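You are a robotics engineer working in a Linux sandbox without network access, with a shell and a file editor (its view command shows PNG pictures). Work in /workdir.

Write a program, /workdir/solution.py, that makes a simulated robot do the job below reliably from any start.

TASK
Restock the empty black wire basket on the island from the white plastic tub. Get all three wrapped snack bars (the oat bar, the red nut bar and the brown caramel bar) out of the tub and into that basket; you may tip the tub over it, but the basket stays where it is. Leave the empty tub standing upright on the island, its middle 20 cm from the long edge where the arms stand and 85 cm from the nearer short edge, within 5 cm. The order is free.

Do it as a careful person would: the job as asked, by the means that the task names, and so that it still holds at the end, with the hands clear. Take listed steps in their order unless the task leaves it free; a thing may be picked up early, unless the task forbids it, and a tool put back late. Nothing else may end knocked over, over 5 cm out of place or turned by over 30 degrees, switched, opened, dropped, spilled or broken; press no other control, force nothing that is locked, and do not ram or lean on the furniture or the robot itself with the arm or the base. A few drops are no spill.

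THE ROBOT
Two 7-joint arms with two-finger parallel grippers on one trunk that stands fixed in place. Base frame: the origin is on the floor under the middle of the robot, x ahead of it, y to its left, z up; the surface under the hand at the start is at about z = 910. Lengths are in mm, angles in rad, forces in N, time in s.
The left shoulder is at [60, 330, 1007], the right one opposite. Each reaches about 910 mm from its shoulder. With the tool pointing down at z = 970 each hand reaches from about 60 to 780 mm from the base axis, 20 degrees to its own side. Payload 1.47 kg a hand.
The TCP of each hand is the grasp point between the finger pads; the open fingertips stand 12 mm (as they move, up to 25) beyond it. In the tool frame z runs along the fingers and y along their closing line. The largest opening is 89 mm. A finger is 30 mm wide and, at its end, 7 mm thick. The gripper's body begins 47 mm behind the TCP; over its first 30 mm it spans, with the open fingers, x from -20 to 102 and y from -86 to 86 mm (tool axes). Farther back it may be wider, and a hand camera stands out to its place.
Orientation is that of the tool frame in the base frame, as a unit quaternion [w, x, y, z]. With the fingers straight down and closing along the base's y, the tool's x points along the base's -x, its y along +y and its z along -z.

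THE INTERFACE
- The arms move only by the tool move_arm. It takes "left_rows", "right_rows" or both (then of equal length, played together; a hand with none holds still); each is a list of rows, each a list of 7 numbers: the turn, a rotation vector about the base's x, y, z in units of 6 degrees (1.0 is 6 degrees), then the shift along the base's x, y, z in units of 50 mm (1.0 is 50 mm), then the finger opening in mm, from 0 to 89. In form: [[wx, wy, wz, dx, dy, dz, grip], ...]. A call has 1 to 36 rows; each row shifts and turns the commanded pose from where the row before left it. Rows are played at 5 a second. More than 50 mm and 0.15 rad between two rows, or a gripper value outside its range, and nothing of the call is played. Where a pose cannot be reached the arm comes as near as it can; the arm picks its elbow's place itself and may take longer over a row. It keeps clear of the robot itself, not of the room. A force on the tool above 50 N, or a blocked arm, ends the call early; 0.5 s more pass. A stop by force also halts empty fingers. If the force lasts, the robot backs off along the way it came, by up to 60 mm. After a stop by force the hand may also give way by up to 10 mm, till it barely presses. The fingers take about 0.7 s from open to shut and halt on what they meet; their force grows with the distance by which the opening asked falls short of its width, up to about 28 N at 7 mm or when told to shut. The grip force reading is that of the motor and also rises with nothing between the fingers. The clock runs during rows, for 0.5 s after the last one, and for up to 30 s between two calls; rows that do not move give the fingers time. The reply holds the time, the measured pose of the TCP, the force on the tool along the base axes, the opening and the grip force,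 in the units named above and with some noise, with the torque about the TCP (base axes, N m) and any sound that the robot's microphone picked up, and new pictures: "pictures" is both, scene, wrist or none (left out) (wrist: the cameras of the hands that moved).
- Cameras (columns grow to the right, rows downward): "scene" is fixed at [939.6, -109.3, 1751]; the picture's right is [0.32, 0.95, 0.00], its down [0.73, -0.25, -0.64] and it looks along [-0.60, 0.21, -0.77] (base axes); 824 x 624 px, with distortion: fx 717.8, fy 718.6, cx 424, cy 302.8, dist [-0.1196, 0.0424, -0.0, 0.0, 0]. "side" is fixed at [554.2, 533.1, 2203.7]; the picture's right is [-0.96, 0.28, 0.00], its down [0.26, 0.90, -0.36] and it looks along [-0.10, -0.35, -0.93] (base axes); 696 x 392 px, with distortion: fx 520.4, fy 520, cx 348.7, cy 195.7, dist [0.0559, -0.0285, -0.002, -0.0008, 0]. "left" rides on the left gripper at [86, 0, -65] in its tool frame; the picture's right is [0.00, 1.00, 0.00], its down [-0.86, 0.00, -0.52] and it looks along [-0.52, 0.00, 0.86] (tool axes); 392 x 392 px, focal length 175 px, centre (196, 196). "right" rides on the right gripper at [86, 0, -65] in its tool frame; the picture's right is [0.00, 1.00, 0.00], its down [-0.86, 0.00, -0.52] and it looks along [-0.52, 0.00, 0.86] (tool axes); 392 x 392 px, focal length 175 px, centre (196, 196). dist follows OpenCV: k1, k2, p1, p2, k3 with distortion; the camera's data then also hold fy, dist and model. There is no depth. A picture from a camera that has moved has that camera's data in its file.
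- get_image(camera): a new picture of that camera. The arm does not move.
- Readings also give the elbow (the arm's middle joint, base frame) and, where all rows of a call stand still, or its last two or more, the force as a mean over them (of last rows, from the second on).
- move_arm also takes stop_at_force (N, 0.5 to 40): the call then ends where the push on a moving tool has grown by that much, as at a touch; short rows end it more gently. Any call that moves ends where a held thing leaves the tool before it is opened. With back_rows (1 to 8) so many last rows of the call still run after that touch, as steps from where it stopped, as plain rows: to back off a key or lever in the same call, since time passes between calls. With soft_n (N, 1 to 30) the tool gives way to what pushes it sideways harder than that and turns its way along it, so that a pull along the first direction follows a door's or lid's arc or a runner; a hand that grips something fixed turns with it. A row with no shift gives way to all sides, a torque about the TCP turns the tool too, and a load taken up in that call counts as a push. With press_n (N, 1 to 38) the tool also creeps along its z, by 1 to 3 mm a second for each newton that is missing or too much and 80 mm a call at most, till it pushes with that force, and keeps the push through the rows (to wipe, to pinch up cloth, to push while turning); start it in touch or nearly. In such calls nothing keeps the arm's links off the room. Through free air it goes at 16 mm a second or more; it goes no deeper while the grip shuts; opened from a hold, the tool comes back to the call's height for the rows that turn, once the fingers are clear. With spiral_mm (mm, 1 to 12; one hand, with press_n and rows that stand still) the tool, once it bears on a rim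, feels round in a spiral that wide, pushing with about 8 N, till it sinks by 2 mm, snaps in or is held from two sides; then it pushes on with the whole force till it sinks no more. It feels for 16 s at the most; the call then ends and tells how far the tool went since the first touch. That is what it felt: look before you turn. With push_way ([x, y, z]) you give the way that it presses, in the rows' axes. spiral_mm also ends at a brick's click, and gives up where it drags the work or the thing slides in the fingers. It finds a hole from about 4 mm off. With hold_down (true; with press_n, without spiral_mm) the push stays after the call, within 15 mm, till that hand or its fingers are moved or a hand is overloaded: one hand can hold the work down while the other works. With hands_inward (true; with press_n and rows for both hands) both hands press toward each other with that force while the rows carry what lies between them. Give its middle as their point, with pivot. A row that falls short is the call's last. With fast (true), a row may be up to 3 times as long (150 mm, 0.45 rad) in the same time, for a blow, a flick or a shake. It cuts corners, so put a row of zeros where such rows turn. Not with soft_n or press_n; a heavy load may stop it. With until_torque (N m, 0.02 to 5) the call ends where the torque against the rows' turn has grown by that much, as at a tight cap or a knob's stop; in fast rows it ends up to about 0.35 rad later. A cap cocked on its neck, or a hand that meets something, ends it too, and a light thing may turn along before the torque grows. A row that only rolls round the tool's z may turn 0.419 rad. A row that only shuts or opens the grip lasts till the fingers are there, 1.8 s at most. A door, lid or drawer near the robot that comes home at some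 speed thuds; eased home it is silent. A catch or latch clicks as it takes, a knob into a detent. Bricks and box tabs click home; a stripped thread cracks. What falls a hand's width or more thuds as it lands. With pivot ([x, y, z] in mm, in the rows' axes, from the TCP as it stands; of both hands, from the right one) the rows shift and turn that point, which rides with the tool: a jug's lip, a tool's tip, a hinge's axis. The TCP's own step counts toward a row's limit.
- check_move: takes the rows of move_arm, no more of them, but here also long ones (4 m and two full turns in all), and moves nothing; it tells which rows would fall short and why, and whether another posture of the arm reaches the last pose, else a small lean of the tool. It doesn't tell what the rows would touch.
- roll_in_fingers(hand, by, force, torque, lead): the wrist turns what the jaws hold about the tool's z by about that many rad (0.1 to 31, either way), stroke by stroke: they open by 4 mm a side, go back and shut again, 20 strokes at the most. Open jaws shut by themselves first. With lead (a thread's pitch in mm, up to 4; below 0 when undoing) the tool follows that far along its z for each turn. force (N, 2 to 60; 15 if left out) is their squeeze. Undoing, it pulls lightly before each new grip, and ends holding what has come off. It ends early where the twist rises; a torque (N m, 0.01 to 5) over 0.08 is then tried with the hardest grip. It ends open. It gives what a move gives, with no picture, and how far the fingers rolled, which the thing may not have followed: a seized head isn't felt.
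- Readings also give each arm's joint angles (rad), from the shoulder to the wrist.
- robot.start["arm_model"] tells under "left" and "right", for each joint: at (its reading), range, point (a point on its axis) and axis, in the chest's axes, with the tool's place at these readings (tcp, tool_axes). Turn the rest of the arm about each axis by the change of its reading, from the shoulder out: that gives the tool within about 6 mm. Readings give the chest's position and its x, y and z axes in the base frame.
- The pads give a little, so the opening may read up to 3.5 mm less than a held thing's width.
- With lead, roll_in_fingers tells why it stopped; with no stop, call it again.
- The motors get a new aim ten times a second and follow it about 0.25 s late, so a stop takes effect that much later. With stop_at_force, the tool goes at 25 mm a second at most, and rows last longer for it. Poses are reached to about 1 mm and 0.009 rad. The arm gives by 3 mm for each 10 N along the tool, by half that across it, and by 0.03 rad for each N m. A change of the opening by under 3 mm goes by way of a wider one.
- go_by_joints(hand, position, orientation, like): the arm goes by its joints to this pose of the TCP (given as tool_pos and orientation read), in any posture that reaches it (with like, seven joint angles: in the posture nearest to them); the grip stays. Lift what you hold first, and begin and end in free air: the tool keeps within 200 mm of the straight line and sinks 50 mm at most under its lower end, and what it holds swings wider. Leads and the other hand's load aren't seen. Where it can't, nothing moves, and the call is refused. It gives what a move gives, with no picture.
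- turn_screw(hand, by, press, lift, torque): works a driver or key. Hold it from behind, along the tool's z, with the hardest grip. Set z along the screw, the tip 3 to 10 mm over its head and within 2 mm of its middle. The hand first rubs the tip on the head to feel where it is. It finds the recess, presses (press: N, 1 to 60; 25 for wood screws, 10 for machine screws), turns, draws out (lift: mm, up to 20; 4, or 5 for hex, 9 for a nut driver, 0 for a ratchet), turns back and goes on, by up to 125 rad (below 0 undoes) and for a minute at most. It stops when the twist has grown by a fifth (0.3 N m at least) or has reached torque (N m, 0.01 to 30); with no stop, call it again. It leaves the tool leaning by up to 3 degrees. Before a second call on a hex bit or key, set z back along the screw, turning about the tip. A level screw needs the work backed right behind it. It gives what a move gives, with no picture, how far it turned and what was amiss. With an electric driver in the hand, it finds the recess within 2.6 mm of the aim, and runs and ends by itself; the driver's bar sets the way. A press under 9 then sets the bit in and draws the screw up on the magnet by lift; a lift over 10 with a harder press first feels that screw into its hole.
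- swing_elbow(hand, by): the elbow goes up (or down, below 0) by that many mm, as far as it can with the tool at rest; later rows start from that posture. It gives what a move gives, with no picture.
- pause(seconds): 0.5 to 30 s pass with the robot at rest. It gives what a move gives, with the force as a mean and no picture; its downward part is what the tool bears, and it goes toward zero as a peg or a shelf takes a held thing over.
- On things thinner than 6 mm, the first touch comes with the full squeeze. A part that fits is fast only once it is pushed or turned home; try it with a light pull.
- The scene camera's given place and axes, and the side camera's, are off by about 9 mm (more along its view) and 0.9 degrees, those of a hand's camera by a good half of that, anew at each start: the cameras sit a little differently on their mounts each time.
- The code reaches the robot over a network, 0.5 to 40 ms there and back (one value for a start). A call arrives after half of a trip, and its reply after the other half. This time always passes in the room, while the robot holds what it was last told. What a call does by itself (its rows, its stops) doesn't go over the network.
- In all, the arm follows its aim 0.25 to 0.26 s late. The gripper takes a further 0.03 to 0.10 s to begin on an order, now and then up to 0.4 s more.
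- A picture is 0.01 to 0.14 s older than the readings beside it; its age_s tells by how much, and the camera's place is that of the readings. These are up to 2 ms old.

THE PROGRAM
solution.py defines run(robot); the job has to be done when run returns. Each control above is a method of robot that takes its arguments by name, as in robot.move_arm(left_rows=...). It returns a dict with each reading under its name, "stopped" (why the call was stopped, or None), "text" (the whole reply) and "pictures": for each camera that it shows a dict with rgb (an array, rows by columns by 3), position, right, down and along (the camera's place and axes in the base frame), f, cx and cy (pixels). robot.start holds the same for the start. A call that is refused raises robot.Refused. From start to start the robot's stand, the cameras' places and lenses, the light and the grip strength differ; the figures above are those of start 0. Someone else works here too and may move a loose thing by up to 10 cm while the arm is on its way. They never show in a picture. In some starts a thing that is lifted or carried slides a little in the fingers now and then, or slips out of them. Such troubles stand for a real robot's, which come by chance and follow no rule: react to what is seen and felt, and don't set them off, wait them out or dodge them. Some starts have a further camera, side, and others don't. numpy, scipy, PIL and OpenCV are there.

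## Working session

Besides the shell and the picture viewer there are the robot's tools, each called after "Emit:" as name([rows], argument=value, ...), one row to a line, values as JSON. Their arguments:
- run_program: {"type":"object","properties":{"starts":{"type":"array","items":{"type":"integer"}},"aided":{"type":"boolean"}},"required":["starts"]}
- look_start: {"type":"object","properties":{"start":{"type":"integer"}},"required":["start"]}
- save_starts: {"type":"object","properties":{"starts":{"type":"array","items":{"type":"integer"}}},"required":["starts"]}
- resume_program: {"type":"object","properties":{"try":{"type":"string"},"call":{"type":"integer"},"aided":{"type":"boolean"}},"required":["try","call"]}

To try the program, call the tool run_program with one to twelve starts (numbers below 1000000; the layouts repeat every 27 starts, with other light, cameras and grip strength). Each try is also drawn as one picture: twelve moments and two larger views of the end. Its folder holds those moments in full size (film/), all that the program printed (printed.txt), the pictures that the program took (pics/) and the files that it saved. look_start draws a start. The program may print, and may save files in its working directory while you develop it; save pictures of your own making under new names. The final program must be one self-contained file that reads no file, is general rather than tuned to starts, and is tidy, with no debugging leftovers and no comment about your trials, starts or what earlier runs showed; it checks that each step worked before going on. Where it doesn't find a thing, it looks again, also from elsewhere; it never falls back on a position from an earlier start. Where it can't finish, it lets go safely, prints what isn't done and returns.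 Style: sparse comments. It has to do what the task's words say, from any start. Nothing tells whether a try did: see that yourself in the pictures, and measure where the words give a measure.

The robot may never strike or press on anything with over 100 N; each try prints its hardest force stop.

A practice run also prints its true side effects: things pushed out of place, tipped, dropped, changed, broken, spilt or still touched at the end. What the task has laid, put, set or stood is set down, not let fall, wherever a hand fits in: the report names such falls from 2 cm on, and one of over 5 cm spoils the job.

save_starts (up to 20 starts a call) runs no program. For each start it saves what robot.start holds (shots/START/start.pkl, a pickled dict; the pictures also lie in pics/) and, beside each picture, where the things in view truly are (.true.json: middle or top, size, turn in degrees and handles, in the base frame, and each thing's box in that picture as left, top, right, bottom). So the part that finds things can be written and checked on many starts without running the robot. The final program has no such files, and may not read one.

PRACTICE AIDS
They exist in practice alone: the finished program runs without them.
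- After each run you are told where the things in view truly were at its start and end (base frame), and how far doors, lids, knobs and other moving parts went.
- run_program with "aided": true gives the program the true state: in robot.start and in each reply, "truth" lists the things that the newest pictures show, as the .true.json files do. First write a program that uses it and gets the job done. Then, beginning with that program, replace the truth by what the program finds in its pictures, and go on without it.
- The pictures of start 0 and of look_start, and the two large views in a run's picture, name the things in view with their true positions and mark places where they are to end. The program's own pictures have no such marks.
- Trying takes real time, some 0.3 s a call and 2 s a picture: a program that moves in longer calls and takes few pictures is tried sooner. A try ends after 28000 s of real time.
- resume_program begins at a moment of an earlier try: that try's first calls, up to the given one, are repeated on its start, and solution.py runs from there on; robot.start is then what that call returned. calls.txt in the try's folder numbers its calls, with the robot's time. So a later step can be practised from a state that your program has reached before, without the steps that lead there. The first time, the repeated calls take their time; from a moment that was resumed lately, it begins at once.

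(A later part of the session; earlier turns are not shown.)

View /workdir/pics/m0.png

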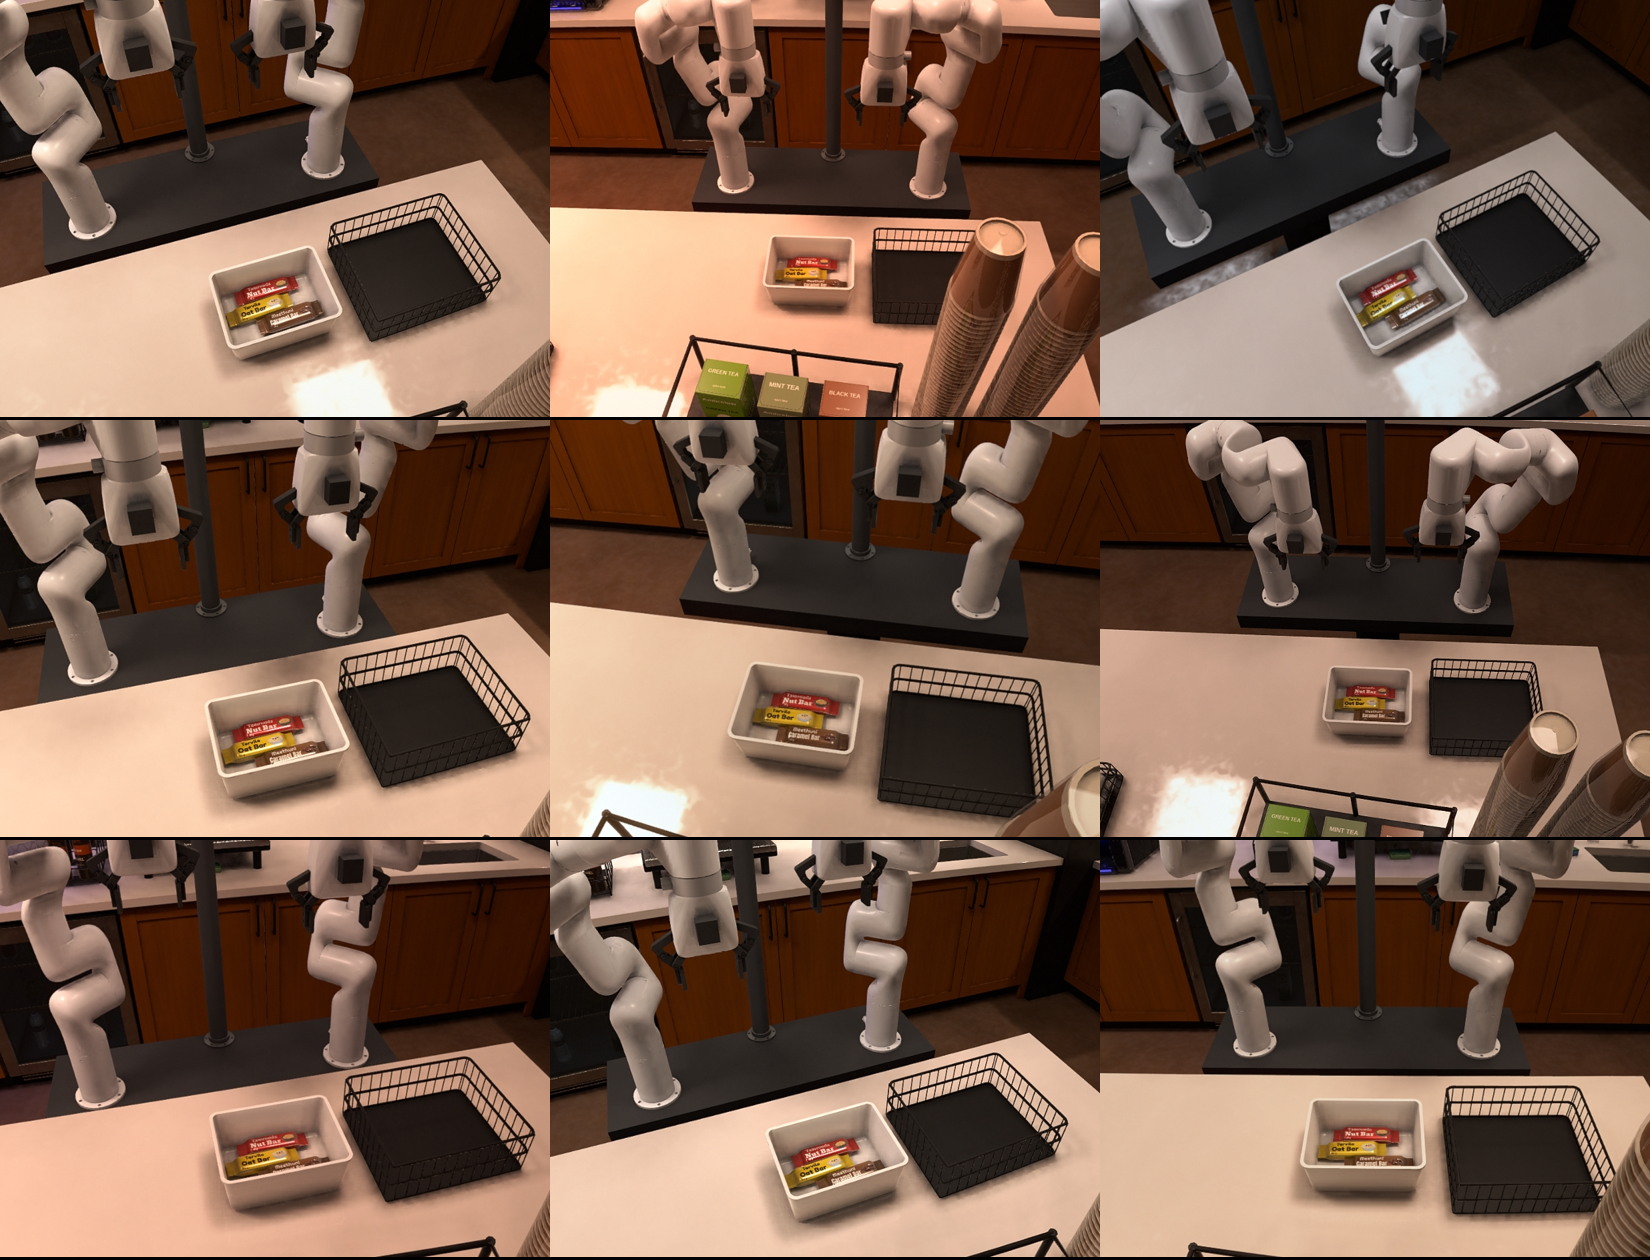

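View /workdir/pics/m1.png

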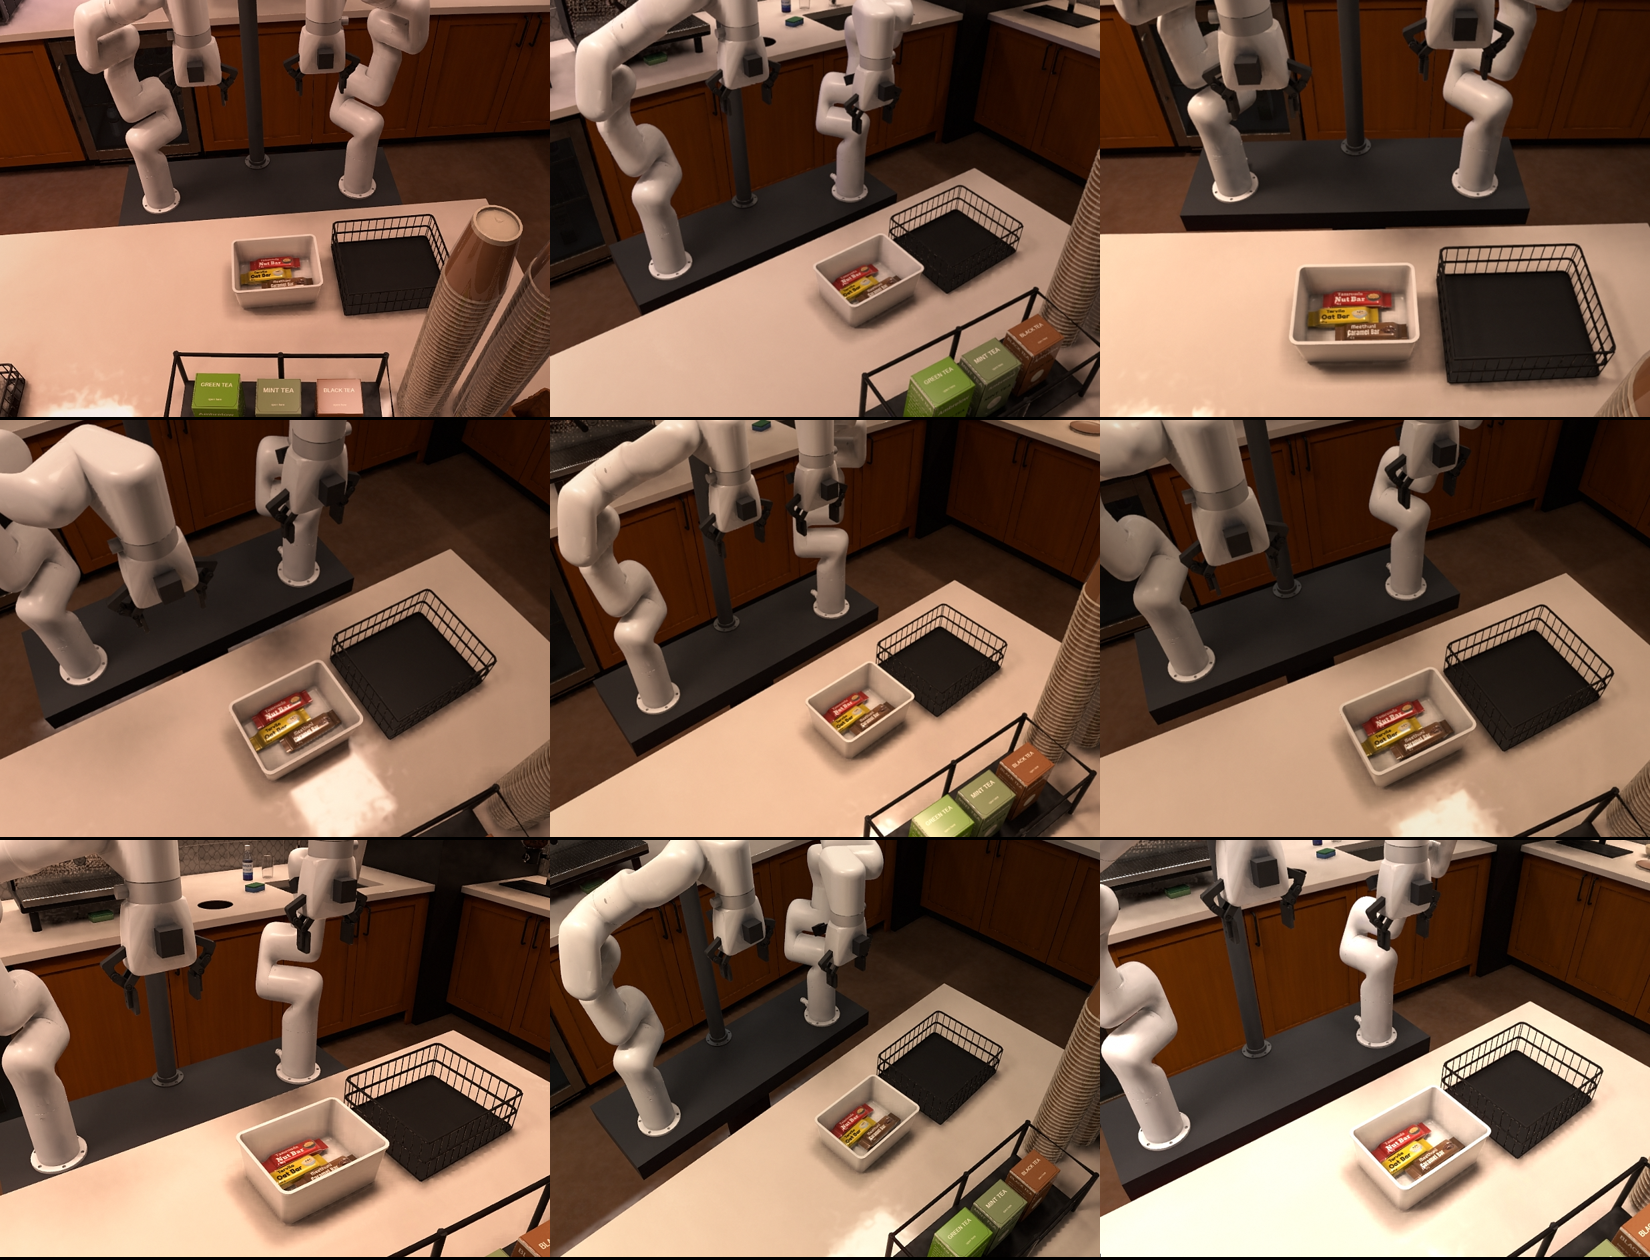

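View /workdir/pics/m2.png

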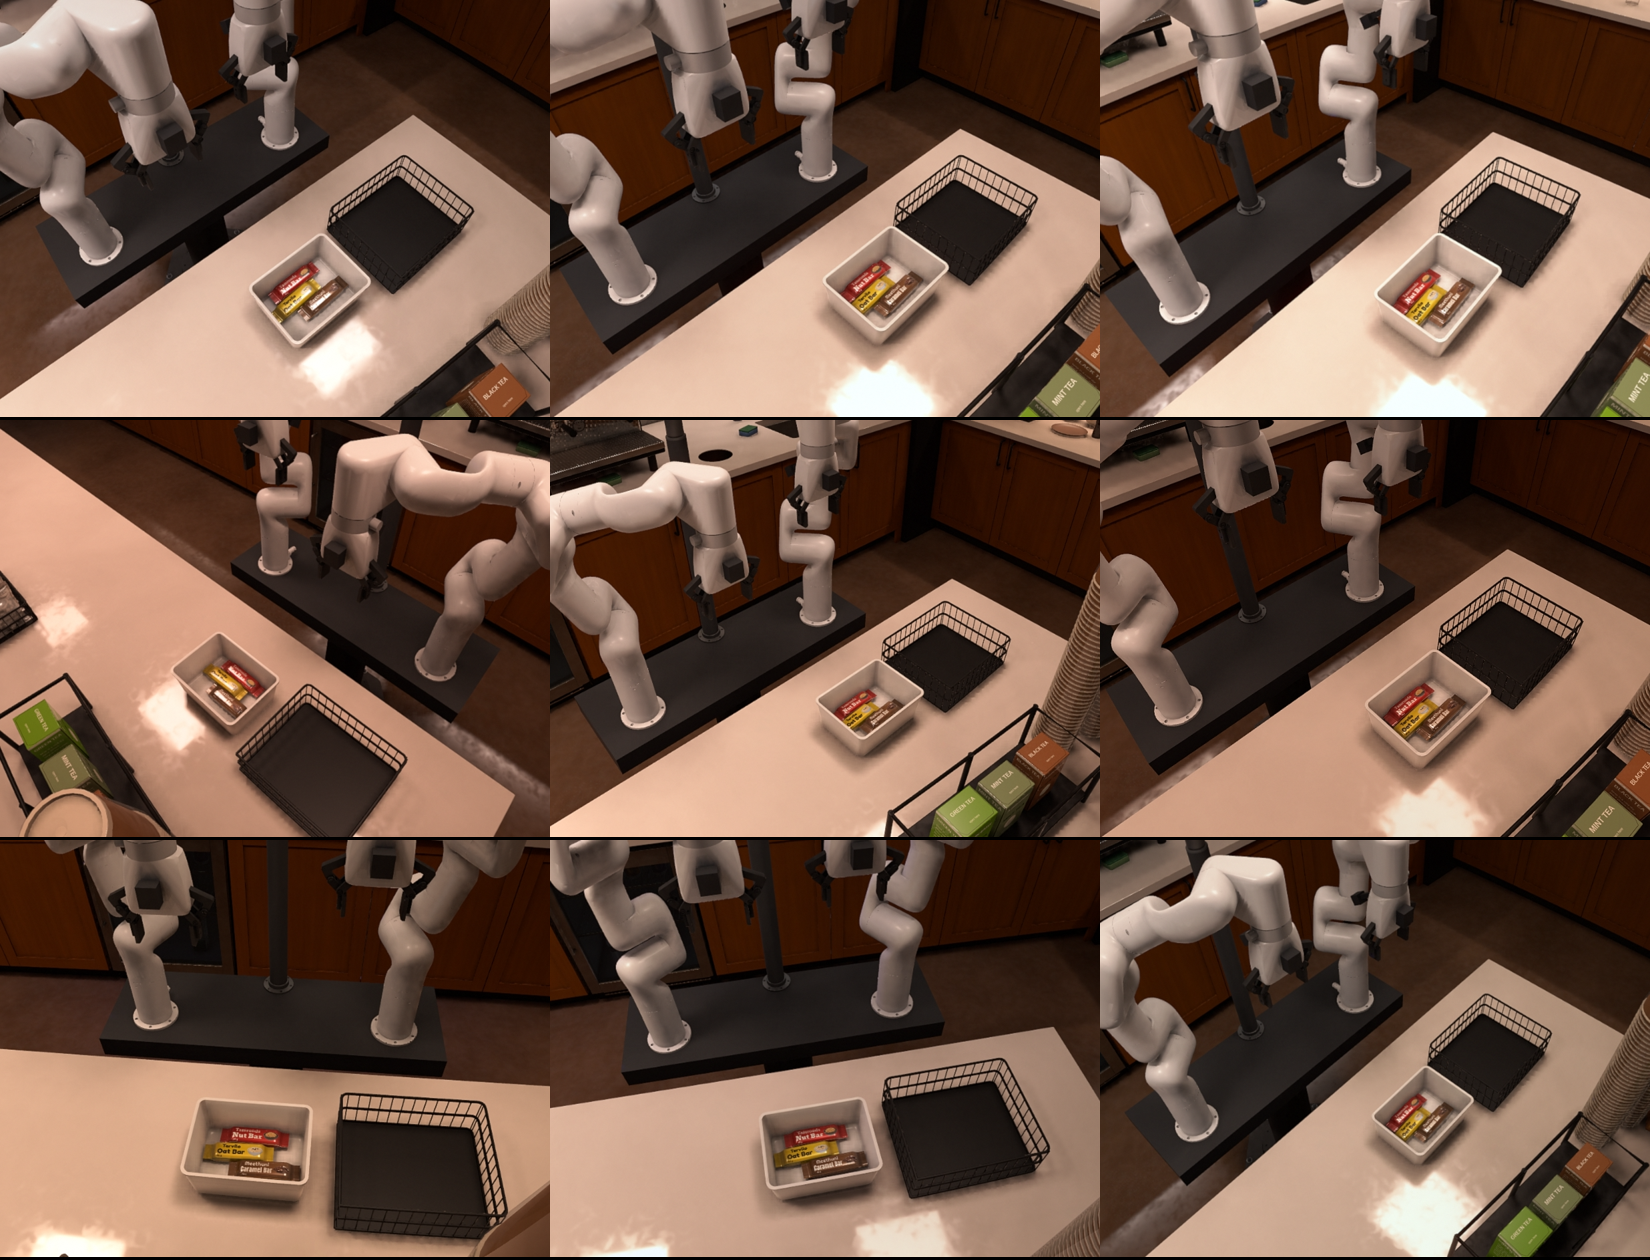

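```bash
cd /workdir; mkdir -p dev; cat > dev/base.py <<'E'
import numpy as np, cv2, pickle
from scipy.spatial.transform import Rotation as Rot

DOWN = Rot.from_quat([0, 1, 0, 0])
def rx(d): return Rot.from_euler('x', d, degrees=True)
def ry(d): return Rot.from_euler('y', d, degrees=True)
def rz(d): return Rot.from_euler('z', d, degrees=True)

class Rig:
    def __init__(s, robot):
        s.robot = robot; s.r = robot.start; s.grip = {'left': 89., 'right': 89.}; s.n = 0; s.log=[]
    def pose(s, h):
        q = s.r[h + '_orientation']
        return np.array(s.r[h + '_tool_pos'], float), Rot.from_quat([q[1], q[2], q[3], q[0]])
    def rows(s, h, way, step, turn):
        p, R = s.pose(h); out = []
        for q, Q in way:
            q = np.array(q, float); w = (Q * R.inv()).as_rotvec()
            n = int(max(1, np.ceil(np.linalg.norm(q - p) / step), np.ceil(np.linalg.norm(w) / turn)))
            out += [list(np.degrees(w) / 6 / n) + list((q - p) / 50 / n) + [s.grip[h]]] * n
            p, R = q, Q
        return [[float(x) for x in r] for r in out]
    def go(s, h, way, step=40, turn=.13, grip=None, pictures=None, tag='', **kw):
        if grip is not None: s.grip[h] = grip
        rows = s.rows(h, way, step, turn)
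        for i in range(0, len(rows), 36):
            k = dict(kw)
            if pictures and i + 36 >= len(rows): k['pictures'] = pictures
            s.r = s.robot.move_arm(**{h + '_rows': rows[i:i + 36]}, **k)
            if s.r['stopped']: break
        s.say(h, tag); return s.r
    def fingers(s, h, w, pictures=None):
        s.grip[h] = w
        k = {'pictures': pictures} if pictures else {}
        s.r = s.robot.move_arm(**{h + '_rows': [[0, 0, 0, 0, 0, 0, w]] * 3}, **k); s.say(h, 'grip'); return s.r
    def say(s, h, tag):
        r = s.r; s.log.append(r)
        print(tag, 't', r['time'], h, r[h + '_tool_pos'], 'F', r[h + '_ft_force'], 'T', r[h + '_wrist_torque'], 'w', r[h + '_gripper_width'], r[h + '_grasp_force'], 'q', np.round(r[h+'_joint angles'],2).tolist(), 'stop', r['stopped'], {k:v for k,v in r.items() if 'sound' in k})
    def things(s, name):
        return [t for t in s.r.get('truth', []) if t['name'] == name and 'centre' in t]
    def dump(s):
        pickle.dump(s.log, open('log.pkl', 'wb'))
E
cat > dev/e1.py <<'E'
def run(robot):
    g = Rig(robot); h='right'
    print(type(robot.start['truth']), robot.start['truth'])
    tr = robot.start['truth']
    if isinstance(tr, dict): tr = tr['things']
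    c = np.array([t for t in tr if t['name']=='white tub'][0]['centre'])
    g.go('left', [((400, 450, 1250), DOWN)], pictures='wrist')
    g.go(h, [((c[0]+20, c[1], 1150), ry(25)*DOWN)], pictures='both')
    print(g.r['text']); print(g.r.get('truth'))
    g.go(h, [((c[0], c[1]-97, 1060), DOWN)], grip=50, pictures='both')
    g.go(h, [((c[0], c[1]-95, 980), DOWN)], step=20, stop_at_force=8, pictures='both')
    g.fingers(h, 0, pictures='both')
    print(g.r['text'])
    g.r = robot.pause(seconds=1); g.say(h,'pause')
    g.go(h, [((c[0], c[1]-95, 1010), DOWN)], step=10, pictures='both')
    print(g.r['text']); print(g.r.get('truth'))
    g.r = robot.pause(seconds=1); g.say(h,'pause')
    for a in (15,20,25,30,35,40,50):
        g.go(h, [((c[0], c[1]-95, 1010+200*np.sin(np.radians(a))), rx(-a)*DOWN)], step=15, turn=.05, pictures='scene')
        print(a, [(t['name'][:5],t['centre'],t['yaw'],t['tilt']) for t in g.r['truth'] if 'centre' in t])
    g.go(h, [((c[0], c[1]-95, 1010), DOWN)], step=15, turn=.05)
    g.go(h, [((c[0], c[1]-95, 970), DOWN)], step=10, stop_at_force=4)
    g.fingers(h, 50, pictures='both')
    g.go(h, [((c[0], c[1]-95, 1100), DOWN)])
    g.dump()
E
cat dev/base.py dev/e1.py > solution.py
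```

```text
(no output)
```

Emit:
run_program(starts=[0], aided=true)

```text
start 0: the program ran to its end; ended at 32 s after 19 calls; force stops 0; side effects: none; picture: runs/003_start0/film.png
truly, at the start (base frame, mm): snack bar middle [536.0, -4.0, 924.0], turned 92.0 degrees; cookie basket top [550.0, 300.0, 915.0], turned 90.0 degrees; snack bar middle [568.0, 45.0, 924.0], turned 92.0 degrees; snack bar middle [501.0, 20.0, 924.0], turned 90.0 degrees; white tub middle [549.0, 20.0, 952.0], turned 90.0 degrees; cookie basket middle [550.0, 300.0, 955.0], turned 90.0 degrees
truly, at the end (base frame, mm): snack bar middle [533.0, 47.0, 924.0], turned 91.0 degrees; cookie basket top [550.0, 300.0, 915.0], turned 90.0 degrees; snack bar middle [566.0, 47.0, 924.0], turned 91.0 degrees; snack bar middle [499.0, 47.0, 924.0], turned 90.0 degrees; white tub middle [548.0, 19.0, 952.0], turned 90.0 degrees; green tea box middle [894.0, -110.0, 1016.0], turned 84.0 degrees; mint tea box middle [905.0, -2.0, 1006.0], turned 84.0 degrees; cookie basket middle [550.0, 300.0, 955.0], turned 90.0 degrees; tea rack middle [905.0, 0.0, 988.0], turned 84.0 degrees; black tea box middle [916.0, 106.0, 1006.0], turned 84.0 degrees
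 955.0], 90.0, 0), ('tea r', [905.0, 0.0, 988.0], 84.0, 0), ('black', [916.0, 106.0, 1006.0], 84.0, 0)]
 t 22.0 right [548.1, -75.6, 1119.2] F [0.9, -1.5, -3.4] T [-0.15, -0.04, 0.0] w 2.7 24.7 q [0.78, 0.87, -0.28, 0.38, -0.36, 2.21, -2.75] stop None {}
35 [('snack', [533.0, -15.0, 998.0], 91.0, 40), ('snack', [567.0, -15.0, 998.0], 92.0, 40), ('snack', [499.0, -14.0, 998.0], 90.0, 40), ('white', [548.0, -18.0, 1037.0], 90.0, 40), ('green', [894.0, -110.0, 1016.0], 84.0, 0), ('cooki', [550.0, 300.0, 955.0], 90.0, 0), ('mint ', [905.0, -2.0, 1006.0], 84.0, 0), ('tea r', [905.0, 0.0, 988.0], 84.0, 0), ('black', [916.0, 106.0, 1006.0], 84.0, 0)]
 t 22.9 right [547.4, -76.3, 1119.4] F [0.2, -0.7, -3.1] T [-0.17, -0.08, -0.03] w 2.7 25.0 q [0.78, 0.87, -0.29, 0.38, -0.35, 2.22, -2.76] stop None {}
40 [('snack', [532.0, -16.0, 998.0], 91.0, 40), ('snack', [566.0, -16.0, 998.0], 92.0, 40), ('snack', [498.0, -15.0, 998.0], 90.0, 40), ('white', [547.0, -18.0, 1037.0], 90.0, 40), ('green', [894.0, -110.0, 1016.0], 84.0, 0), ('cooki', [550.0, 300.0, 955.0], 90.0, 0), ('mint ', [905.0, -2.0, 1006.0], 84.0, 0), ('tea r', [905.0, 0.0, 988.0], 84.0, 0), ('black', [916.0, 106.0, 1006.0], 84.0, 0)]
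 t 23.6 right [546.8, -75.9, 1120.0] F [-0.5, -0.5, -3.1] T [-0.17, -0.02, 0.01] w 2.7 25.3 q [0.78, 0.89, -0.3, 0.34, -0.35, 2.23, -2.76] stop None {}
50 [('snack', [531.0, -16.0, 998.0], 91.0, 40), ('snack', [566.0, -16.0, 998.0], 92.0, 40), ('snack', [498.0, -16.0, 998.0], 90.0, 40), ('white', [546.0, -19.0, 1037.0], 90.0, 40), ('green', [894.0, -110.0, 1016.0], 84.0, 0), ('cooki', [550.0, 300.0, 955.0], 90.0, 0), ('mint ', [905.0, -2.0, 1006.0], 84.0, 0), ('tea r', [905.0, 0.0, 988.0], 84.0, 0), ('black', [916.0, 106.0, 1006.0], 84.0, 0)]
 t 26.8 right [548.8, -75.0, 1010.5] F [0.3, 0.9, -4.1] T [-0.3, -0.05, -0.05] w 2.7 25.2 q [0.63, 0.26, -0.17, 1.6, 0.04, 1.29, -2.69] stop None {}
 t 28.5 right [548.4, -75.2, 992.7] F [0.1, -0.2, -1.6] T [0.04, -0.05, -0.02] w 2.7 25.6 q [0.62, 0.26, -0.16, 1.65, 0.06, 1.23, -2.7] stop stopped in row 4 (right hand): the force on the tool changed by as much as was asked; the commanded pose now lies on the row's line, as far along as the tool got {}
grip t 30.0 right [547.9, -75.4, 992.4] F [0.6, 0.0, -0.2] T [0.0, 0.05, 0.0] w 49.7 0.0 q [0.62, 0.26, -0.16, 1.64, 0.05, 1.24, -2.7] stop None {}
 t 31.9 right [549.2, -74.4, 1100.0] F [1.3, -0.2, 0.0] T [0.01, 0.03, 0.01] w 49.7 0.0 q [0.6, 0.28, -0.14, 1.3, 0.04, 1.56, -2.69] stop None {}
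```

```bash
cd /workdir/runs/003_start0; ls . pics; cut -c1-420 printed.txt | grep -v "^left\|^right\|^chest" | sed 's/(.green.*//' | head -40; cat calls.txt | cut -c1-150 | head -5
```

```text
.:
calls.txt
film
film.png
log.pkl
pics
printed.txt
solution.py

pics:
000_left.json
000_left.png
000_right.json
000_right.png
000_scene.json
000_scene.png
000_side.json
000_side.png
001_left.json
001_left.png
002_right.json
002_right.png
002_scene.json
002_scene.png
003_right.json
003_right.png
003_scene.json
003_scene.png
004_right.json
004_right.png
004_scene.json
004_scene.png
005_right.json
005_right.png
005_scene.json
005_scene.png
007_right.json
007_right.png
007_scene.json
007_scene.png
009_scene.json
009_scene.png
010_scene.json
010_scene.png
011_scene.json
011_scene.png
012_scene.json
012_scene.png
013_scene.json
013_scene.png
014_scene.json
014_scene.png
015_scene.json
015_scene.png
018_right.json
018_right.png
018_scene.json
018_scene.png
<class 'list'> [{'name': 'snack bar', 'centre': [536.0, -4.0, 924.0], 'size': [125.0, 34.0, 21.0], 'yaw': 92.0, 'tilt': 0, 'foot_top_z': [914.0, 935.0]}, {'name': 'cookie basket', 'top': [550.0, 300.0, 915.0], 'size': [230.0, 190.0], 'yaw': 90.0}, {'name': 'snack bar', 'centre': [568.0, 45.0, 924.0], 'size': [125.0, 34.0, 21.0], 'yaw': 92.0, 'tilt': 0, 'foot_top_z': [914.0, 935.0]}, {'name': 'snack bar', 'centre': [5
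 t 3.1 left [400.4, 451.1, 1251.5] F [0.6, 0.1, -0.4] T [-0.01, 0.04, 0.03] w 88.9 0.0 q [1.12, -0.5, -0.9, 1.39, -0.43, 2.04, -3.06] stop None {}
 t 5.1 right [450.4, -36.6, 1207.9] F [0.1, 0.1, 0.3] T [-0.01, 0.02, -0.02] w 88.5 0.1 q [0.59, 0.62, -0.13, 0.39, 0.26, 2.33, -2.5] stop None {}
time: 5.1
[{'name': 'snack bar', 'centre': [536.0, -4.0, 924.0], 'size': [125.0, 34.0, 21.0], 'yaw': 92.0, 'tilt': 0, 'foot_top_z': [914.0, 935.0]}, {'name': 'cookie basket', 'top': [550.0, 300.0, 915.0], 'size': [230.0, 190.0], 'yaw': 90.0}, {'name': 'snack bar', 'centre': [568.0, 45.0, 924.0], 'size': [125.0, 34.0, 21.0], 'yaw': 92.0, 'tilt': 0, 'foot_top_z': [914.0, 935.0]}, {'name': 'snack bar', 'centre': [501.0, 20.0, 924
 t 7.0 right [550.1, -76.6, 1060.3] F [-1.1, 0.5, 0.4] T [-0.02, 0.05, 0.01] w 50.3 0.0 q [0.64, 0.26, -0.19, 1.44, 0.05, 1.44, -2.69] stop None {}
 t 10.7 right [550.1, -75.8, 979.3] F [-0.7, 0.3, 0.1] T [0.0, 0.03, 0.0] w 50.3 0.1 q [0.63, 0.27, -0.17, 1.66, 0.05, 1.21, -2.7] stop None {}
grip t 12.3 right [550.4, -74.4, 981.7] F [0.0, 0.7, 2.5] T [0.81, 0.12, 0.01] w 4.4 26.2 q [0.62, 0.26, -0.17, 1.67, 0.07, 1.2, -2.71] stop None {}
time: 12.3
pause t 13.8 right [550.4, -74.4, 981.7] F [-0.7, 1.3, 3.4] T [0.79, 0.12, -0.02] w 4.4 25.8 q [0.62, 0.26, -0.17, 1.67, 0.07, 1.2, -2.71] stop None {}
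 t 15.0 right [546.7, -76.4, 1005.2] F [-0.3, 0.7, -4.1] T [-0.29, -0.05, -0.03] w 2.7 25.6 q [0.64, 0.27, -0.17, 1.59, 0.01, 1.31, -2.67] stop None {}
time: 15.0
[{'name': 'snack bar', 'centre': [533.0, -12.0, 942.0], 'size': [125.0, 34.0, 21.0], 'yaw': 92.0, 'tilt': 8, 'foot_top_z': [922.0, 961.0]}, {'name': 'cookie basket', 'top': [550.0, 300.0, 915.0], 'size': [230.0, 190.0], 'yaw': 90.0}, {'name': 'snack bar', 'centre': [565.0, 37.0, 935.0], 'size': [125.0, 34.0, 21.0], 'yaw': 92.0, 'tilt': 8, 'foot_top_z': [915.0, 954.0]}, {'name': 'snack bar', 'centre': [498.0, 12.0, 93
pause t 16.5 right [547.0, -76.0, 1006.8] F [-0.4, 0.7, -3.0] T [-0.25, -0.04, 0.01] w 2.7 25.0 q [0.64, 0.27, -0.17, 1.59, 0.01, 1.31, -2.67] stop None {}
 t 18.1 right [547.2, -75.7, 1062.4] F [-0.1, -1.1, -2.5] T [-0.27, 0.01, 0.01] w 2.7 25.6 q [0.7, 0.39, -0.16, 1.26, -0.16, 1.63, -2.59] stop None {}
15 [('snack', [532.0, 22.0, 968.0], 90.0, 21), ('snack', [567.0, 21.0, 968.0], 91.0, 21), ('snack', [499.0, 22.0, 968.0], 90.0, 21), ('white', [547.0, 6.0, 1004.0], 90.0, 21), 
 t 19.1 right [549.9, -74.2, 1079.1] F [0.2, -0.8, -2.9] T [-0.17, -0.02, 0.01] w 2.7 25.4 q [0.72, 0.48, -0.17, 1.09, -0.22, 1.77, -2.6] stop None {}
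20 [('snack', [533.0, 14.0, 976.0], 91.0, 26), ('snack', [568.0, 14.0, 976.0], 92.0, 26), ('snack', [500.0, 15.0, 977.0], 90.0, 26), ('white', [548.0, 2.0, 1014.0], 90.0, 26), 
 t 20.1 right [550.1, -74.3, 1094.4] F [0.7, 0.1, -2.3] T [-0.17, -0.02, -0.03] w 2.7 24.9 q [0.75, 0.56, -0.18, 0.93, -0.28, 1.89, -2.62] stop None {}
25 [('snack', [534.0, 5.0, 984.0], 91.0, 31), ('snack', [568.0, 5.0, 985.0], 92.0, 31), ('snack', [500.0, 5.0, 984.0], 90.0, 31), ('white', [549.0, -4.0, 1023.0], 90.0, 31), 
 t 21.1 right [549.7, -74.2, 1109.8] F [-0.1, -0.2, -2.3] T [-0.17, -0.03, 0.0] w 2.7 25.2 q [0.77, 0.68, -0.2, 0.71, -0.34, 2.04, -2.66] stop None {}
30 [('snack', [534.0, -5.0, 993.0], 91.0, 36), ('snack', [569.0, -5.0, 993.0], 92.0, 36), ('snack', [501.0, -5.0, 993.0], 90.0, 36), ('white', [549.0, -11.0, 1032.0], 90.0, 36), 
 t 22.0 right [548.1, -75.6, 1119.2] F [0.9, -1.5, -3.4] T [-0.15, -0.04, 0.0] w 2.7 24.7 q [0.78, 0.87, -0.28, 0.38, -0.36, 2.21, -2.75] stop None {}
35 [('snack', [533.0, -15.0, 998.0], 91.0, 40), ('snack', [567.0, -15.0, 998.0], 92.0, 40), ('snack', [499.0, -14.0, 998.0], 90.0, 40), ('white', [548.0, -18.0, 1037.0], 90.0, 40), 
 t 22.9 right [547.4, -76.3, 1119.4] F [0.2, -0.7, -3.1] T [-0.17, -0.08, -0.03] w 2.7 25.0 q [0.78, 0.87, -0.29, 0.38, -0.35, 2.22, -2.76] stop None {}
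40 [('snack', [532.0, -16.0, 998.0], 91.0, 40), ('snack', [566.0, -16.0, 998.0], 92.0, 40), ('snack', [498.0, -15.0, 998.0], 90.0, 40), ('white', [547.0, -18.0, 1037.0], 90.0, 40), 
 t 23.6 right [546.8, -75.9, 1120.0] F [-0.5, -0.5, -3.1] T [-0.17, -0.02, 0.01] w 2.7 25.3 q [0.78, 0.89, -0.3, 0.34, -0.35, 2.23, -2.76] stop None {}
50 [('snack', [531.0, -16.0, 998.0], 91.0, 40), ('snack', [566.0, -16.0, 998.0], 92.0, 40), ('snack', [498.0, -16.0, 998.0], 90.0, 40), ('white', [546.0, -19.0, 1037.0], 90.0, 40), 
 t 26.8 right [548.8, -75.0, 1010.5] F [0.3, 0.9, -4.1] T [-0.3, -0.05, -0.05] w 2.7 25.2 q [0.63, 0.26, -0.17, 1.6, 0.04, 1.29, -2.69] stop None {}
 t 28.5 right [548.4, -75.2, 992.7] F [0.1, -0.2, -1.6] T [0.04, -0.05, -0.02] w 2.7 25.6 q [0.62, 0.26, -0.16, 1.65, 0.06, 1.23, -2.7] stop stopped in row 4 (right hand): the force on the tool changed by as much as was asked; the commanded pose now lies on the row's line, as far along as the tool got {}
grip t 30.0 right [547.9, -75.4, 992.4] F [0.6, 0.0, -0.2] T [0.0, 0.05, 0.0] w 49.7 0.0 q [0.62, 0.26, -0.16, 1.64, 0.05, 1.24, -2.7] stop None {}
 t 31.9 right [549.2, -74.4, 1100.0] F [1.3, -0.2, 0.0] T [0.01, 0.03, 0.01] w 49.7 0.0 q [0.6, 0.28, -0.14, 1.3, 0.04, 1.56, -2.69] stop None {}
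1 3.1 s move_arm
2 5.1 s move_arm
3 7.0 s move_arm
4 10.7 s move_arm
5 12.3 s move_arm
```

View /workdir/runs/003_start0/film.png

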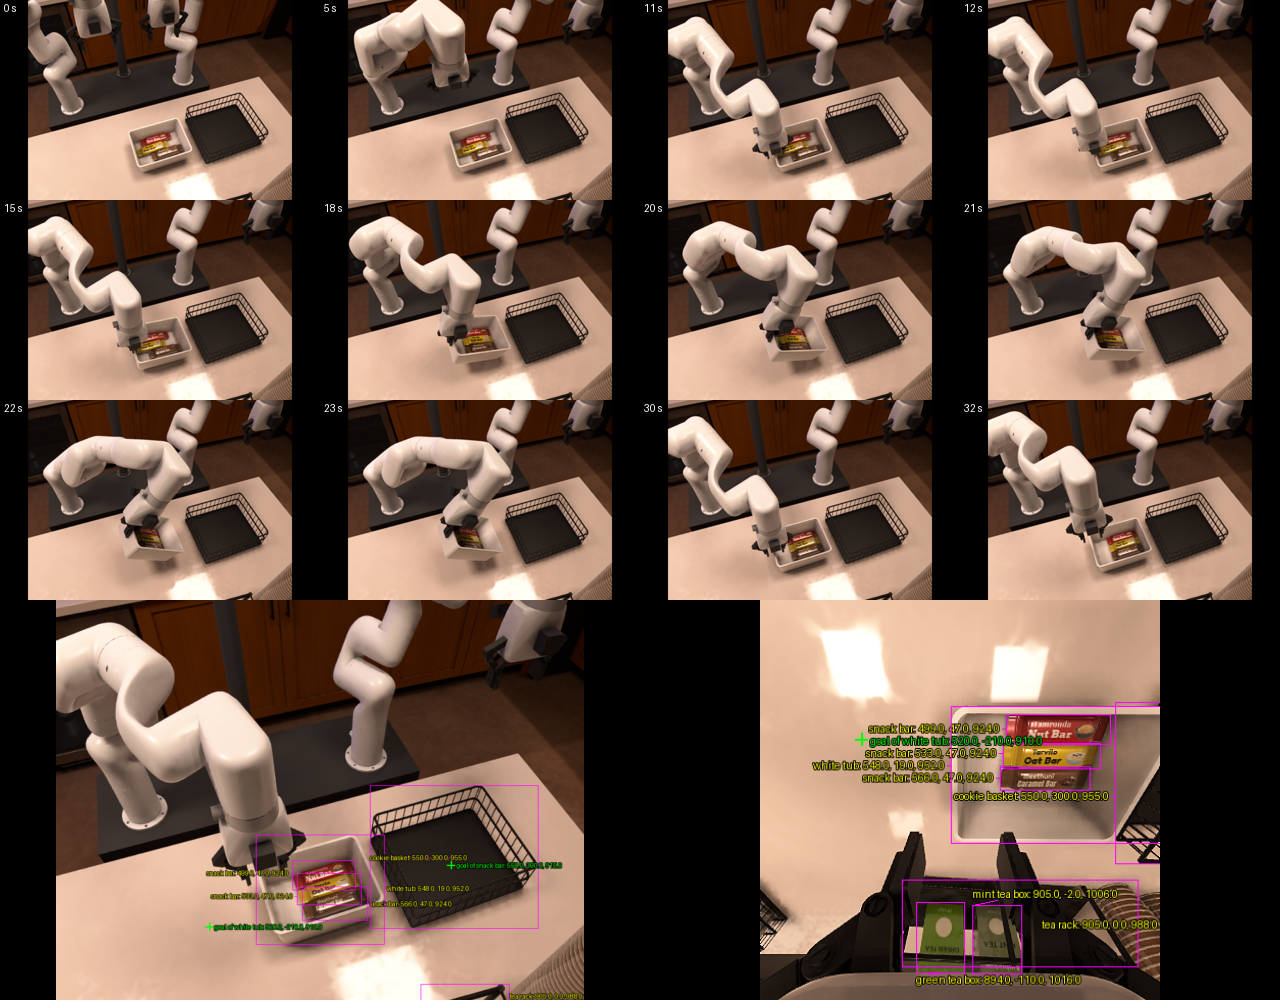

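```bash
cd /workdir; cat > dev/e2.py <<'E'
def tub(g):
    return g.things('white tub')[0]
def show(g, tag):
    print('   #', tag, [(t['name'][:3],[int(v) for v in t['centre']],int(t['yaw']),t['tilt']) for t in g.r.get('truth',[]) if 'centre' in t and t['name'] in ('white tub','snack bar')], [l for l in g.r['text'].split('\n') if 'sound' in l or 'hear' in l])
def run(robot):
    g = Rig(robot); h='left'
    t = tub(g); c = np.array(t['centre'])
    b = g.things('cookie basket'); b = np.array(b[0]['centre']) if b else c+[1,280,3]
    g.go('right', [((300, -380, 1250), DOWN)])
    Rg = rx(5)*ry(-20)*DOWN
    pg = np.array([0,-96,65.])
    for k in range(3):
        t = tub(g); T = rz(t['yaw']-90 if t['yaw']>0 else t['yaw']+90); o = np.array([t['centre'][0],t['centre'][1],910.])
        g.go(h, [(o+T.apply(pg-70*Rg.apply([0,0,1])), T*Rg)], grip=50, pictures='scene', tag='hover'); show(g,'hover')
        if np.linalg.norm(np.array(tub(g)['centre'][:2])-o[:2])<3: break
    g.go(h, [(o+T.apply(pg), T*Rg)], step=15, pictures='scene', tag='down'); show(g,'down')
    g.fingers(h, 0, pictures='both'); show(g,'shut')
    def at(F, th):
        T = rx(-th); o = np.array(F)-T.apply([0,92,0]); return o+T.apply(pg), T*Rg
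    B = np.array([b[0],b[1],910.])
    seq = [('lift',[(o+T.apply(pg)+[0,0,40], T*Rg)]), ('lift2',[(o+T.apply(pg)+[0,0,110], T*Rg)]), ('over',[at(B+[0,0,110],0)]), ('t30',[at(B+[0,-20,80],30)]), ('t60',[at(B+[0,-55,30],60)]),
      ('t85',[at(B+[0,-80,18],85)]), ('t100',[at(B+[0,-80,38],100)]), ('t112',[at(B+[0,-80,56],112)]), ('up',[at(B+[0,-100,100],112)]), ('up2',[at(B+[0,-100,150],112)]),('back',[at(B+[0,0,130],45),at(B+[0,0,120],0)]),('home',[(o+T.apply(pg)+[0,0,120], T*Rg)]),('low',[(o+T.apply(pg)+[0,0,15], T*Rg)])]
    for tag,w in seq:
        g.go(h, w, step=20, turn=.07, pictures='scene', tag=tag); show(g,tag)
        print('      err', np.round(g.pose(h)[0]-w[-1][0]), np.round(np.degrees((g.pose(h)[1]*w[-1][1].inv()).magnitude()),1))
        if g.r['stopped'] or g.r[h+'_gripper_width']<1:
            print('LOST', g.r['text'][-600:]); g.r = robot.pause(seconds=1); g.fingers(h,0,pictures='both'); show(g,'lost'); g.dump(); return
    g.go(h, [(o+T.apply(pg)+[0,0,-10], T*Rg)], step=5, stop_at_force=3)
    g.fingers(h, 50)
    g.go(h, [(o+T.apply(pg-100*Rg.apply([0,0,1])), T*Rg)], pictures='both'); show(g,'end')
    g.dump()
E
cat dev/base.py dev/e2.py > solution.py
```

```text
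(no output)
```

Emit:
run_program(starts=[0,1], aided=true)

```text
start 0: the program ran to its end; ended at 39 s after 20 calls; force stops 0; side effects: none; picture: runs/004_start0/film.png
truly, at the start (base frame, mm): snack bar middle [536.0, -4.0, 924.0], turned 92.0 degrees; cookie basket top [550.0, 300.0, 915.0], turned 90.0 degrees; snack bar middle [568.0, 45.0, 924.0], turned 92.0 degrees; snack bar middle [501.0, 20.0, 924.0], turned 90.0 degrees; white tub middle [549.0, 20.0, 952.0], turned 90.0 degrees; cookie basket middle [550.0, 300.0, 955.0], turned 90.0 degrees
truly, at the end (base frame, mm): snack bar middle [532.0, 327.0, 925.0], turned -89.0 degrees; cookie basket top [550.0, 300.0, 915.0], turned 90.0 degrees; snack bar middle [569.0, 321.0, 925.0], turned -90.0 degrees; snack bar middle [495.0, 323.0, 925.0], turned -90.0 degrees; white tub middle [544.0, 21.0, 952.0], turned 90.0 degrees; island snack end top [510.0, -800.0, 910.0], turned 90.0 degrees; green tea box middle [894.0, -110.0, 1016.0], turned 84.0 degrees; mint tea box middle [905.0, -2.0, 1006.0], turned 84.0 degrees; cookie basket middle [550.0, 300.0, 955.0], turned 90.0 degrees; tea rack middle [905.0, 0.0, 988.0], turned 84.0 degrees; black tea box middle [916.0, 106.0, 1006.0], turned 84.0 degrees
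 162), ('whi', [547, 293, 1036], -90, 112)] []
      err [0. 0. 1.] 0.4
up t 22.7 left [548.8, 331.8, 1160.1] F [-0.1, -0.4, -1.7] T [0.08, -0.03, 0.0] w 2.8 25.2 q [1.44, -1.68, -1.31, 2.25, 0.18, 0.64, -2.95] stop None {}
   # up [('sna', [533, 333, 945], -91, 152), ('sna', [567, 327, 946], -92, 151), ('sna', [495, 326, 946], -90, 150), ('whi', [545, 274, 1079], -90, 112)] []
      err [-1.  1.  0.] 0.4
up2 t 23.8 left [551.5, 332.2, 1210.0] F [0.9, -1.4, -1.9] T [0.1, -0.03, 0.0] w 2.8 24.7 q [1.5, -1.64, -1.21, 2.18, 0.18, 0.63, -2.86] stop None {}
   # up2 [('sna', [532, 327, 925], -89, 177), ('sna', [569, 321, 925], -90, 178), ('sna', [495, 323, 925], -90, 179), ('whi', [548, 274, 1129], -90, 112)] []
      err [2. 2. 0.] 0.3
back t 30.1 left [547.8, 112.1, 1095.1] F [0.5, -0.2, -1.5] T [-0.18, -0.03, -0.05] w 2.8 25.0 q [1.66, -0.08, -1.1, 1.81, -0.35, 1.12, -2.5] stop None {}
   # back [('sna', [532, 327, 925], -89, 177), ('sna', [569, 321, 925], -90, 178), ('sna', [495, 323, 925], -90, 179), ('whi', [545, 208, 1069], 90, 1)] []
      err [-2.  0.  0.] 0.7
home t 32.7 left [548.9, -77.2, 1095.1] F [-0.2, 0.5, -1.0] T [-0.14, 0.01, -0.02] w 2.8 25.3 q [1.41, 0.58, -0.94, 1.2, 0.19, 1.33, -2.57] stop None {}
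   # home [('sna', [532, 327, 925], -89, 177), ('sna', [569, 321, 925], -90, 178), ('sna', [495, 323, 925], -90, 179), ('whi', [545, 19, 1071], 90, 0)] []
      err [-0. -1.  0.] 0.2
low t 34.4 left [548.2, -77.5, 992.9] F [0.2, 1.0, -2.6] T [-0.13, -0.03, -0.05] w 2.8 25.1 q [1.49, 0.58, -0.93, 1.5, 0.2, 1.04, -2.54] stop None {}
   # low [('sna', [532, 327, 925], -89, 177), ('sna', [569, 321, 925], -90, 178), ('sna', [495, 323, 925], -90, 179), ('whi', [545, 19, 968], 90, 1)] []
      err [-1. -2.  3.] 0.1
 t 36.0 left [547.7, -75.9, 976.0] F [0.6, 1.0, -1.2] T [-0.02, -0.09, -0.04] w 2.8 25.6 q [1.48, 0.59, -0.91, 1.54, 0.19, 1.0, -2.53] stop stopped in row 5 (left hand): the force on the tool changed by as much as was asked; the commanded pose now lies on the row's line, as far along as the tool got {}
grip t 37.6 left [548.0, -75.1, 975.9] F [0.1, 0.1, 0.1] T [0.02, 0.0, -0.01] w 50.1 0.1 q [1.48, 0.59, -0.91, 1.55, 0.19, 1.0, -2.54] stop None {}
 t 39.5 left [516.3, -85.9, 1066.9] F [0.6, 0.3, 1.0] T [-0.01, 0.01, -0.04] w 50.1 0.0 q [1.56, 0.49, -0.96, 1.4, 0.12, 1.22, -2.49] stop None {}
   # end [('sna', [532, 327, 925], -89, 177), ('sna', [569, 321, 925], -90, 178), ('sna', [495, 323, 925], -90, 179), ('whi', [544, 21, 952], 90, 0)] []

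start 1: the program ran to its end; ended at 37 s after 20 calls; force stops 0; side effects: sachet box tipped; picture: runs/004_start1/film.png
truly, at the start (base frame, mm): snack bar middle [586.0, -55.0, 924.0], turned 92.0 degrees; cookie basket top [600.0, 250.0, 915.0], turned 90.0 degrees; snack bar middle [618.0, -5.0, 924.0], turned 92.0 degrees; snack bar middle [551.0, -30.0, 924.0], turned 90.0 degrees; white tub middle [599.0, -30.0, 952.0], turned 90.0 degrees; cookie basket middle [600.0, 250.0, 955.0], turned 90.0 degrees
truly, at the end (base frame, mm): snack bar middle [589.0, 280.0, 925.0], turned -90.0 degrees; cookie basket top [600.0, 250.0, 915.0], turned 90.0 degrees; snack bar middle [628.0, 276.0, 925.0], turned -91.0 degrees; snack bar middle [548.0, 277.0, 925.0], turned -89.0 degrees; white tub middle [606.0, 49.0, 1000.0], turned 90.0 degrees; island snack end top [560.0, -850.0, 910.0], turned 90.0 degrees; cookie basket middle [600.0, 250.0, 955.0], turned 90.0 degrees; mint tea box middle [955.0, -52.0, 1006.0], turned 84.0 degrees; tea rack middle [955.0, -50.0, 988.0], turned 84.0 degrees; green tea box middle [944.0, -160.0, 1016.0], turned 84.0 degrees; black tea box middle [966.0, 56.0, 1006.0], turned 84.0 degrees; wrapped cup sleeve middle [930.0, 240.0, 1187.0], turned 90.0 degrees
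 None {}
   # t112 [('sna', [590, 279, 933], -91, 167), ('sna', [625, 274, 935], -93, 166), ('sna', [553, 274, 934], -84, 166), ('whi', [600, 244, 1034], -90, 112)] []
      err [-0. -0. -1.] 0.4
up t 24.0 left [599.3, 280.1, 1160.5] F [0.3, -0.7, -1.6] T [0.09, 0.0, -0.02] w 2.8 25.2 q [1.67, -1.69, -1.31, 2.15, 0.11, 0.52, -2.94] stop None {}
   # up [('sna', [589, 280, 925], -90, 177), ('sna', [627, 281, 945], -92, 152), ('sna', [548, 277, 925], -89, 179), ('whi', [599, 223, 1079], -91, 112)] []
      err [-1. -1.  1.] 0.2
up2 t 25.1 left [601.1, 282.2, 1210.1] F [0.1, 0.2, -1.7] T [0.08, -0.03, -0.01] w 2.8 25.2 q [1.72, -1.64, -1.22, 2.09, 0.08, 0.51, -2.83] stop None {}
   # up2 [('sna', [589, 280, 925], -90, 177), ('sna', [627, 276, 925], -91, 178), ('sna', [548, 277, 925], -89, 179), ('whi', [601, 225, 1129], -91, 112)] []
      err [1. 2. 0.] 0.2
back t 31.4 left [599.4, 61.9, 1094.8] F [-0.5, 0.9, -2.0] T [-0.14, 0.03, -0.04] w 2.8 25.8 q [2.79, -0.44, -1.95, 1.46, -0.73, 1.35, -2.28] stop None {}
   # back [('sna', [589, 280, 925], -90, 177), ('sna', [627, 276, 925], -91, 178), ('sna', [548, 277, 925], -89, 179), ('whi', [599, 158, 1071], 90, 1)] []
      err [-1. -0. -0.] 0.3
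home t 33.0 left [599.1, -18.4, 1094.8] F [0.2, 0.2, -1.0] T [-0.15, 0.01, -0.02] w 2.8 25.6 q [3.06, -0.88, -1.6, 1.15, -1.27, 1.73, -2.09] stop None {}
   # home [('sna', [589, 280, 925], -90, 177), ('sna', [627, 276, 925], -91, 178), ('sna', [548, 277, 925], -89, 179), ('whi', [600, 78, 1071], 90, 1)] []
      err [  0. 108.  -0.] 0.4
low t 33.9 left [598.9, -19.3, 1092.8] F [-1.2, 0.2, -1.6] T [-0.16, 0.01, 0.03] w 2.8 24.9 q [3.06, -0.88, -1.6, 1.15, -1.27, 1.73, -2.09] stop None {}
   # low [('sna', [589, 280, 925], -90, 177), ('sna', [627, 276, 925], -91, 178), ('sna', [548, 277, 925], -89, 179), ('whi', [600, 77, 1070], 90, 1)] []
      err [ -0. 107. 103.] 0.4
 t 34.8 left [599.6, -21.5, 1089.8] F [-0.2, -0.4, -2.2] T [-0.12, -0.01, -0.01] w 2.8 25.1 q [3.07, -0.92, -1.56, 1.15, -1.33, 1.76, -2.07] stop None {}
grip t 36.3 left [599.5, -21.5, 1089.8] F [-0.7, 0.4, -0.9] T [-0.01, -0.03, 0.03] w 50.3 0.1 q [3.06, -0.92, -1.55, 1.17, -1.33, 1.75, -2.06] stop None {}
 t 37.0 left [599.3, -22.1, 1089.3] F [0.6, -0.7, -0.2] T [-0.01, -0.01, 0.02] w 50.3 0.2 q [3.06, -0.9, -1.58, 1.17, -1.3, 1.73, -2.06] stop None {}
   # end [('sna', [589, 280, 925], -90, 177), ('sna', [628, 276, 925], -91, 178), ('sna', [548, 277, 925], -89, 179), ('whi', [606, 49, 1000], 90, 37)] []
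```

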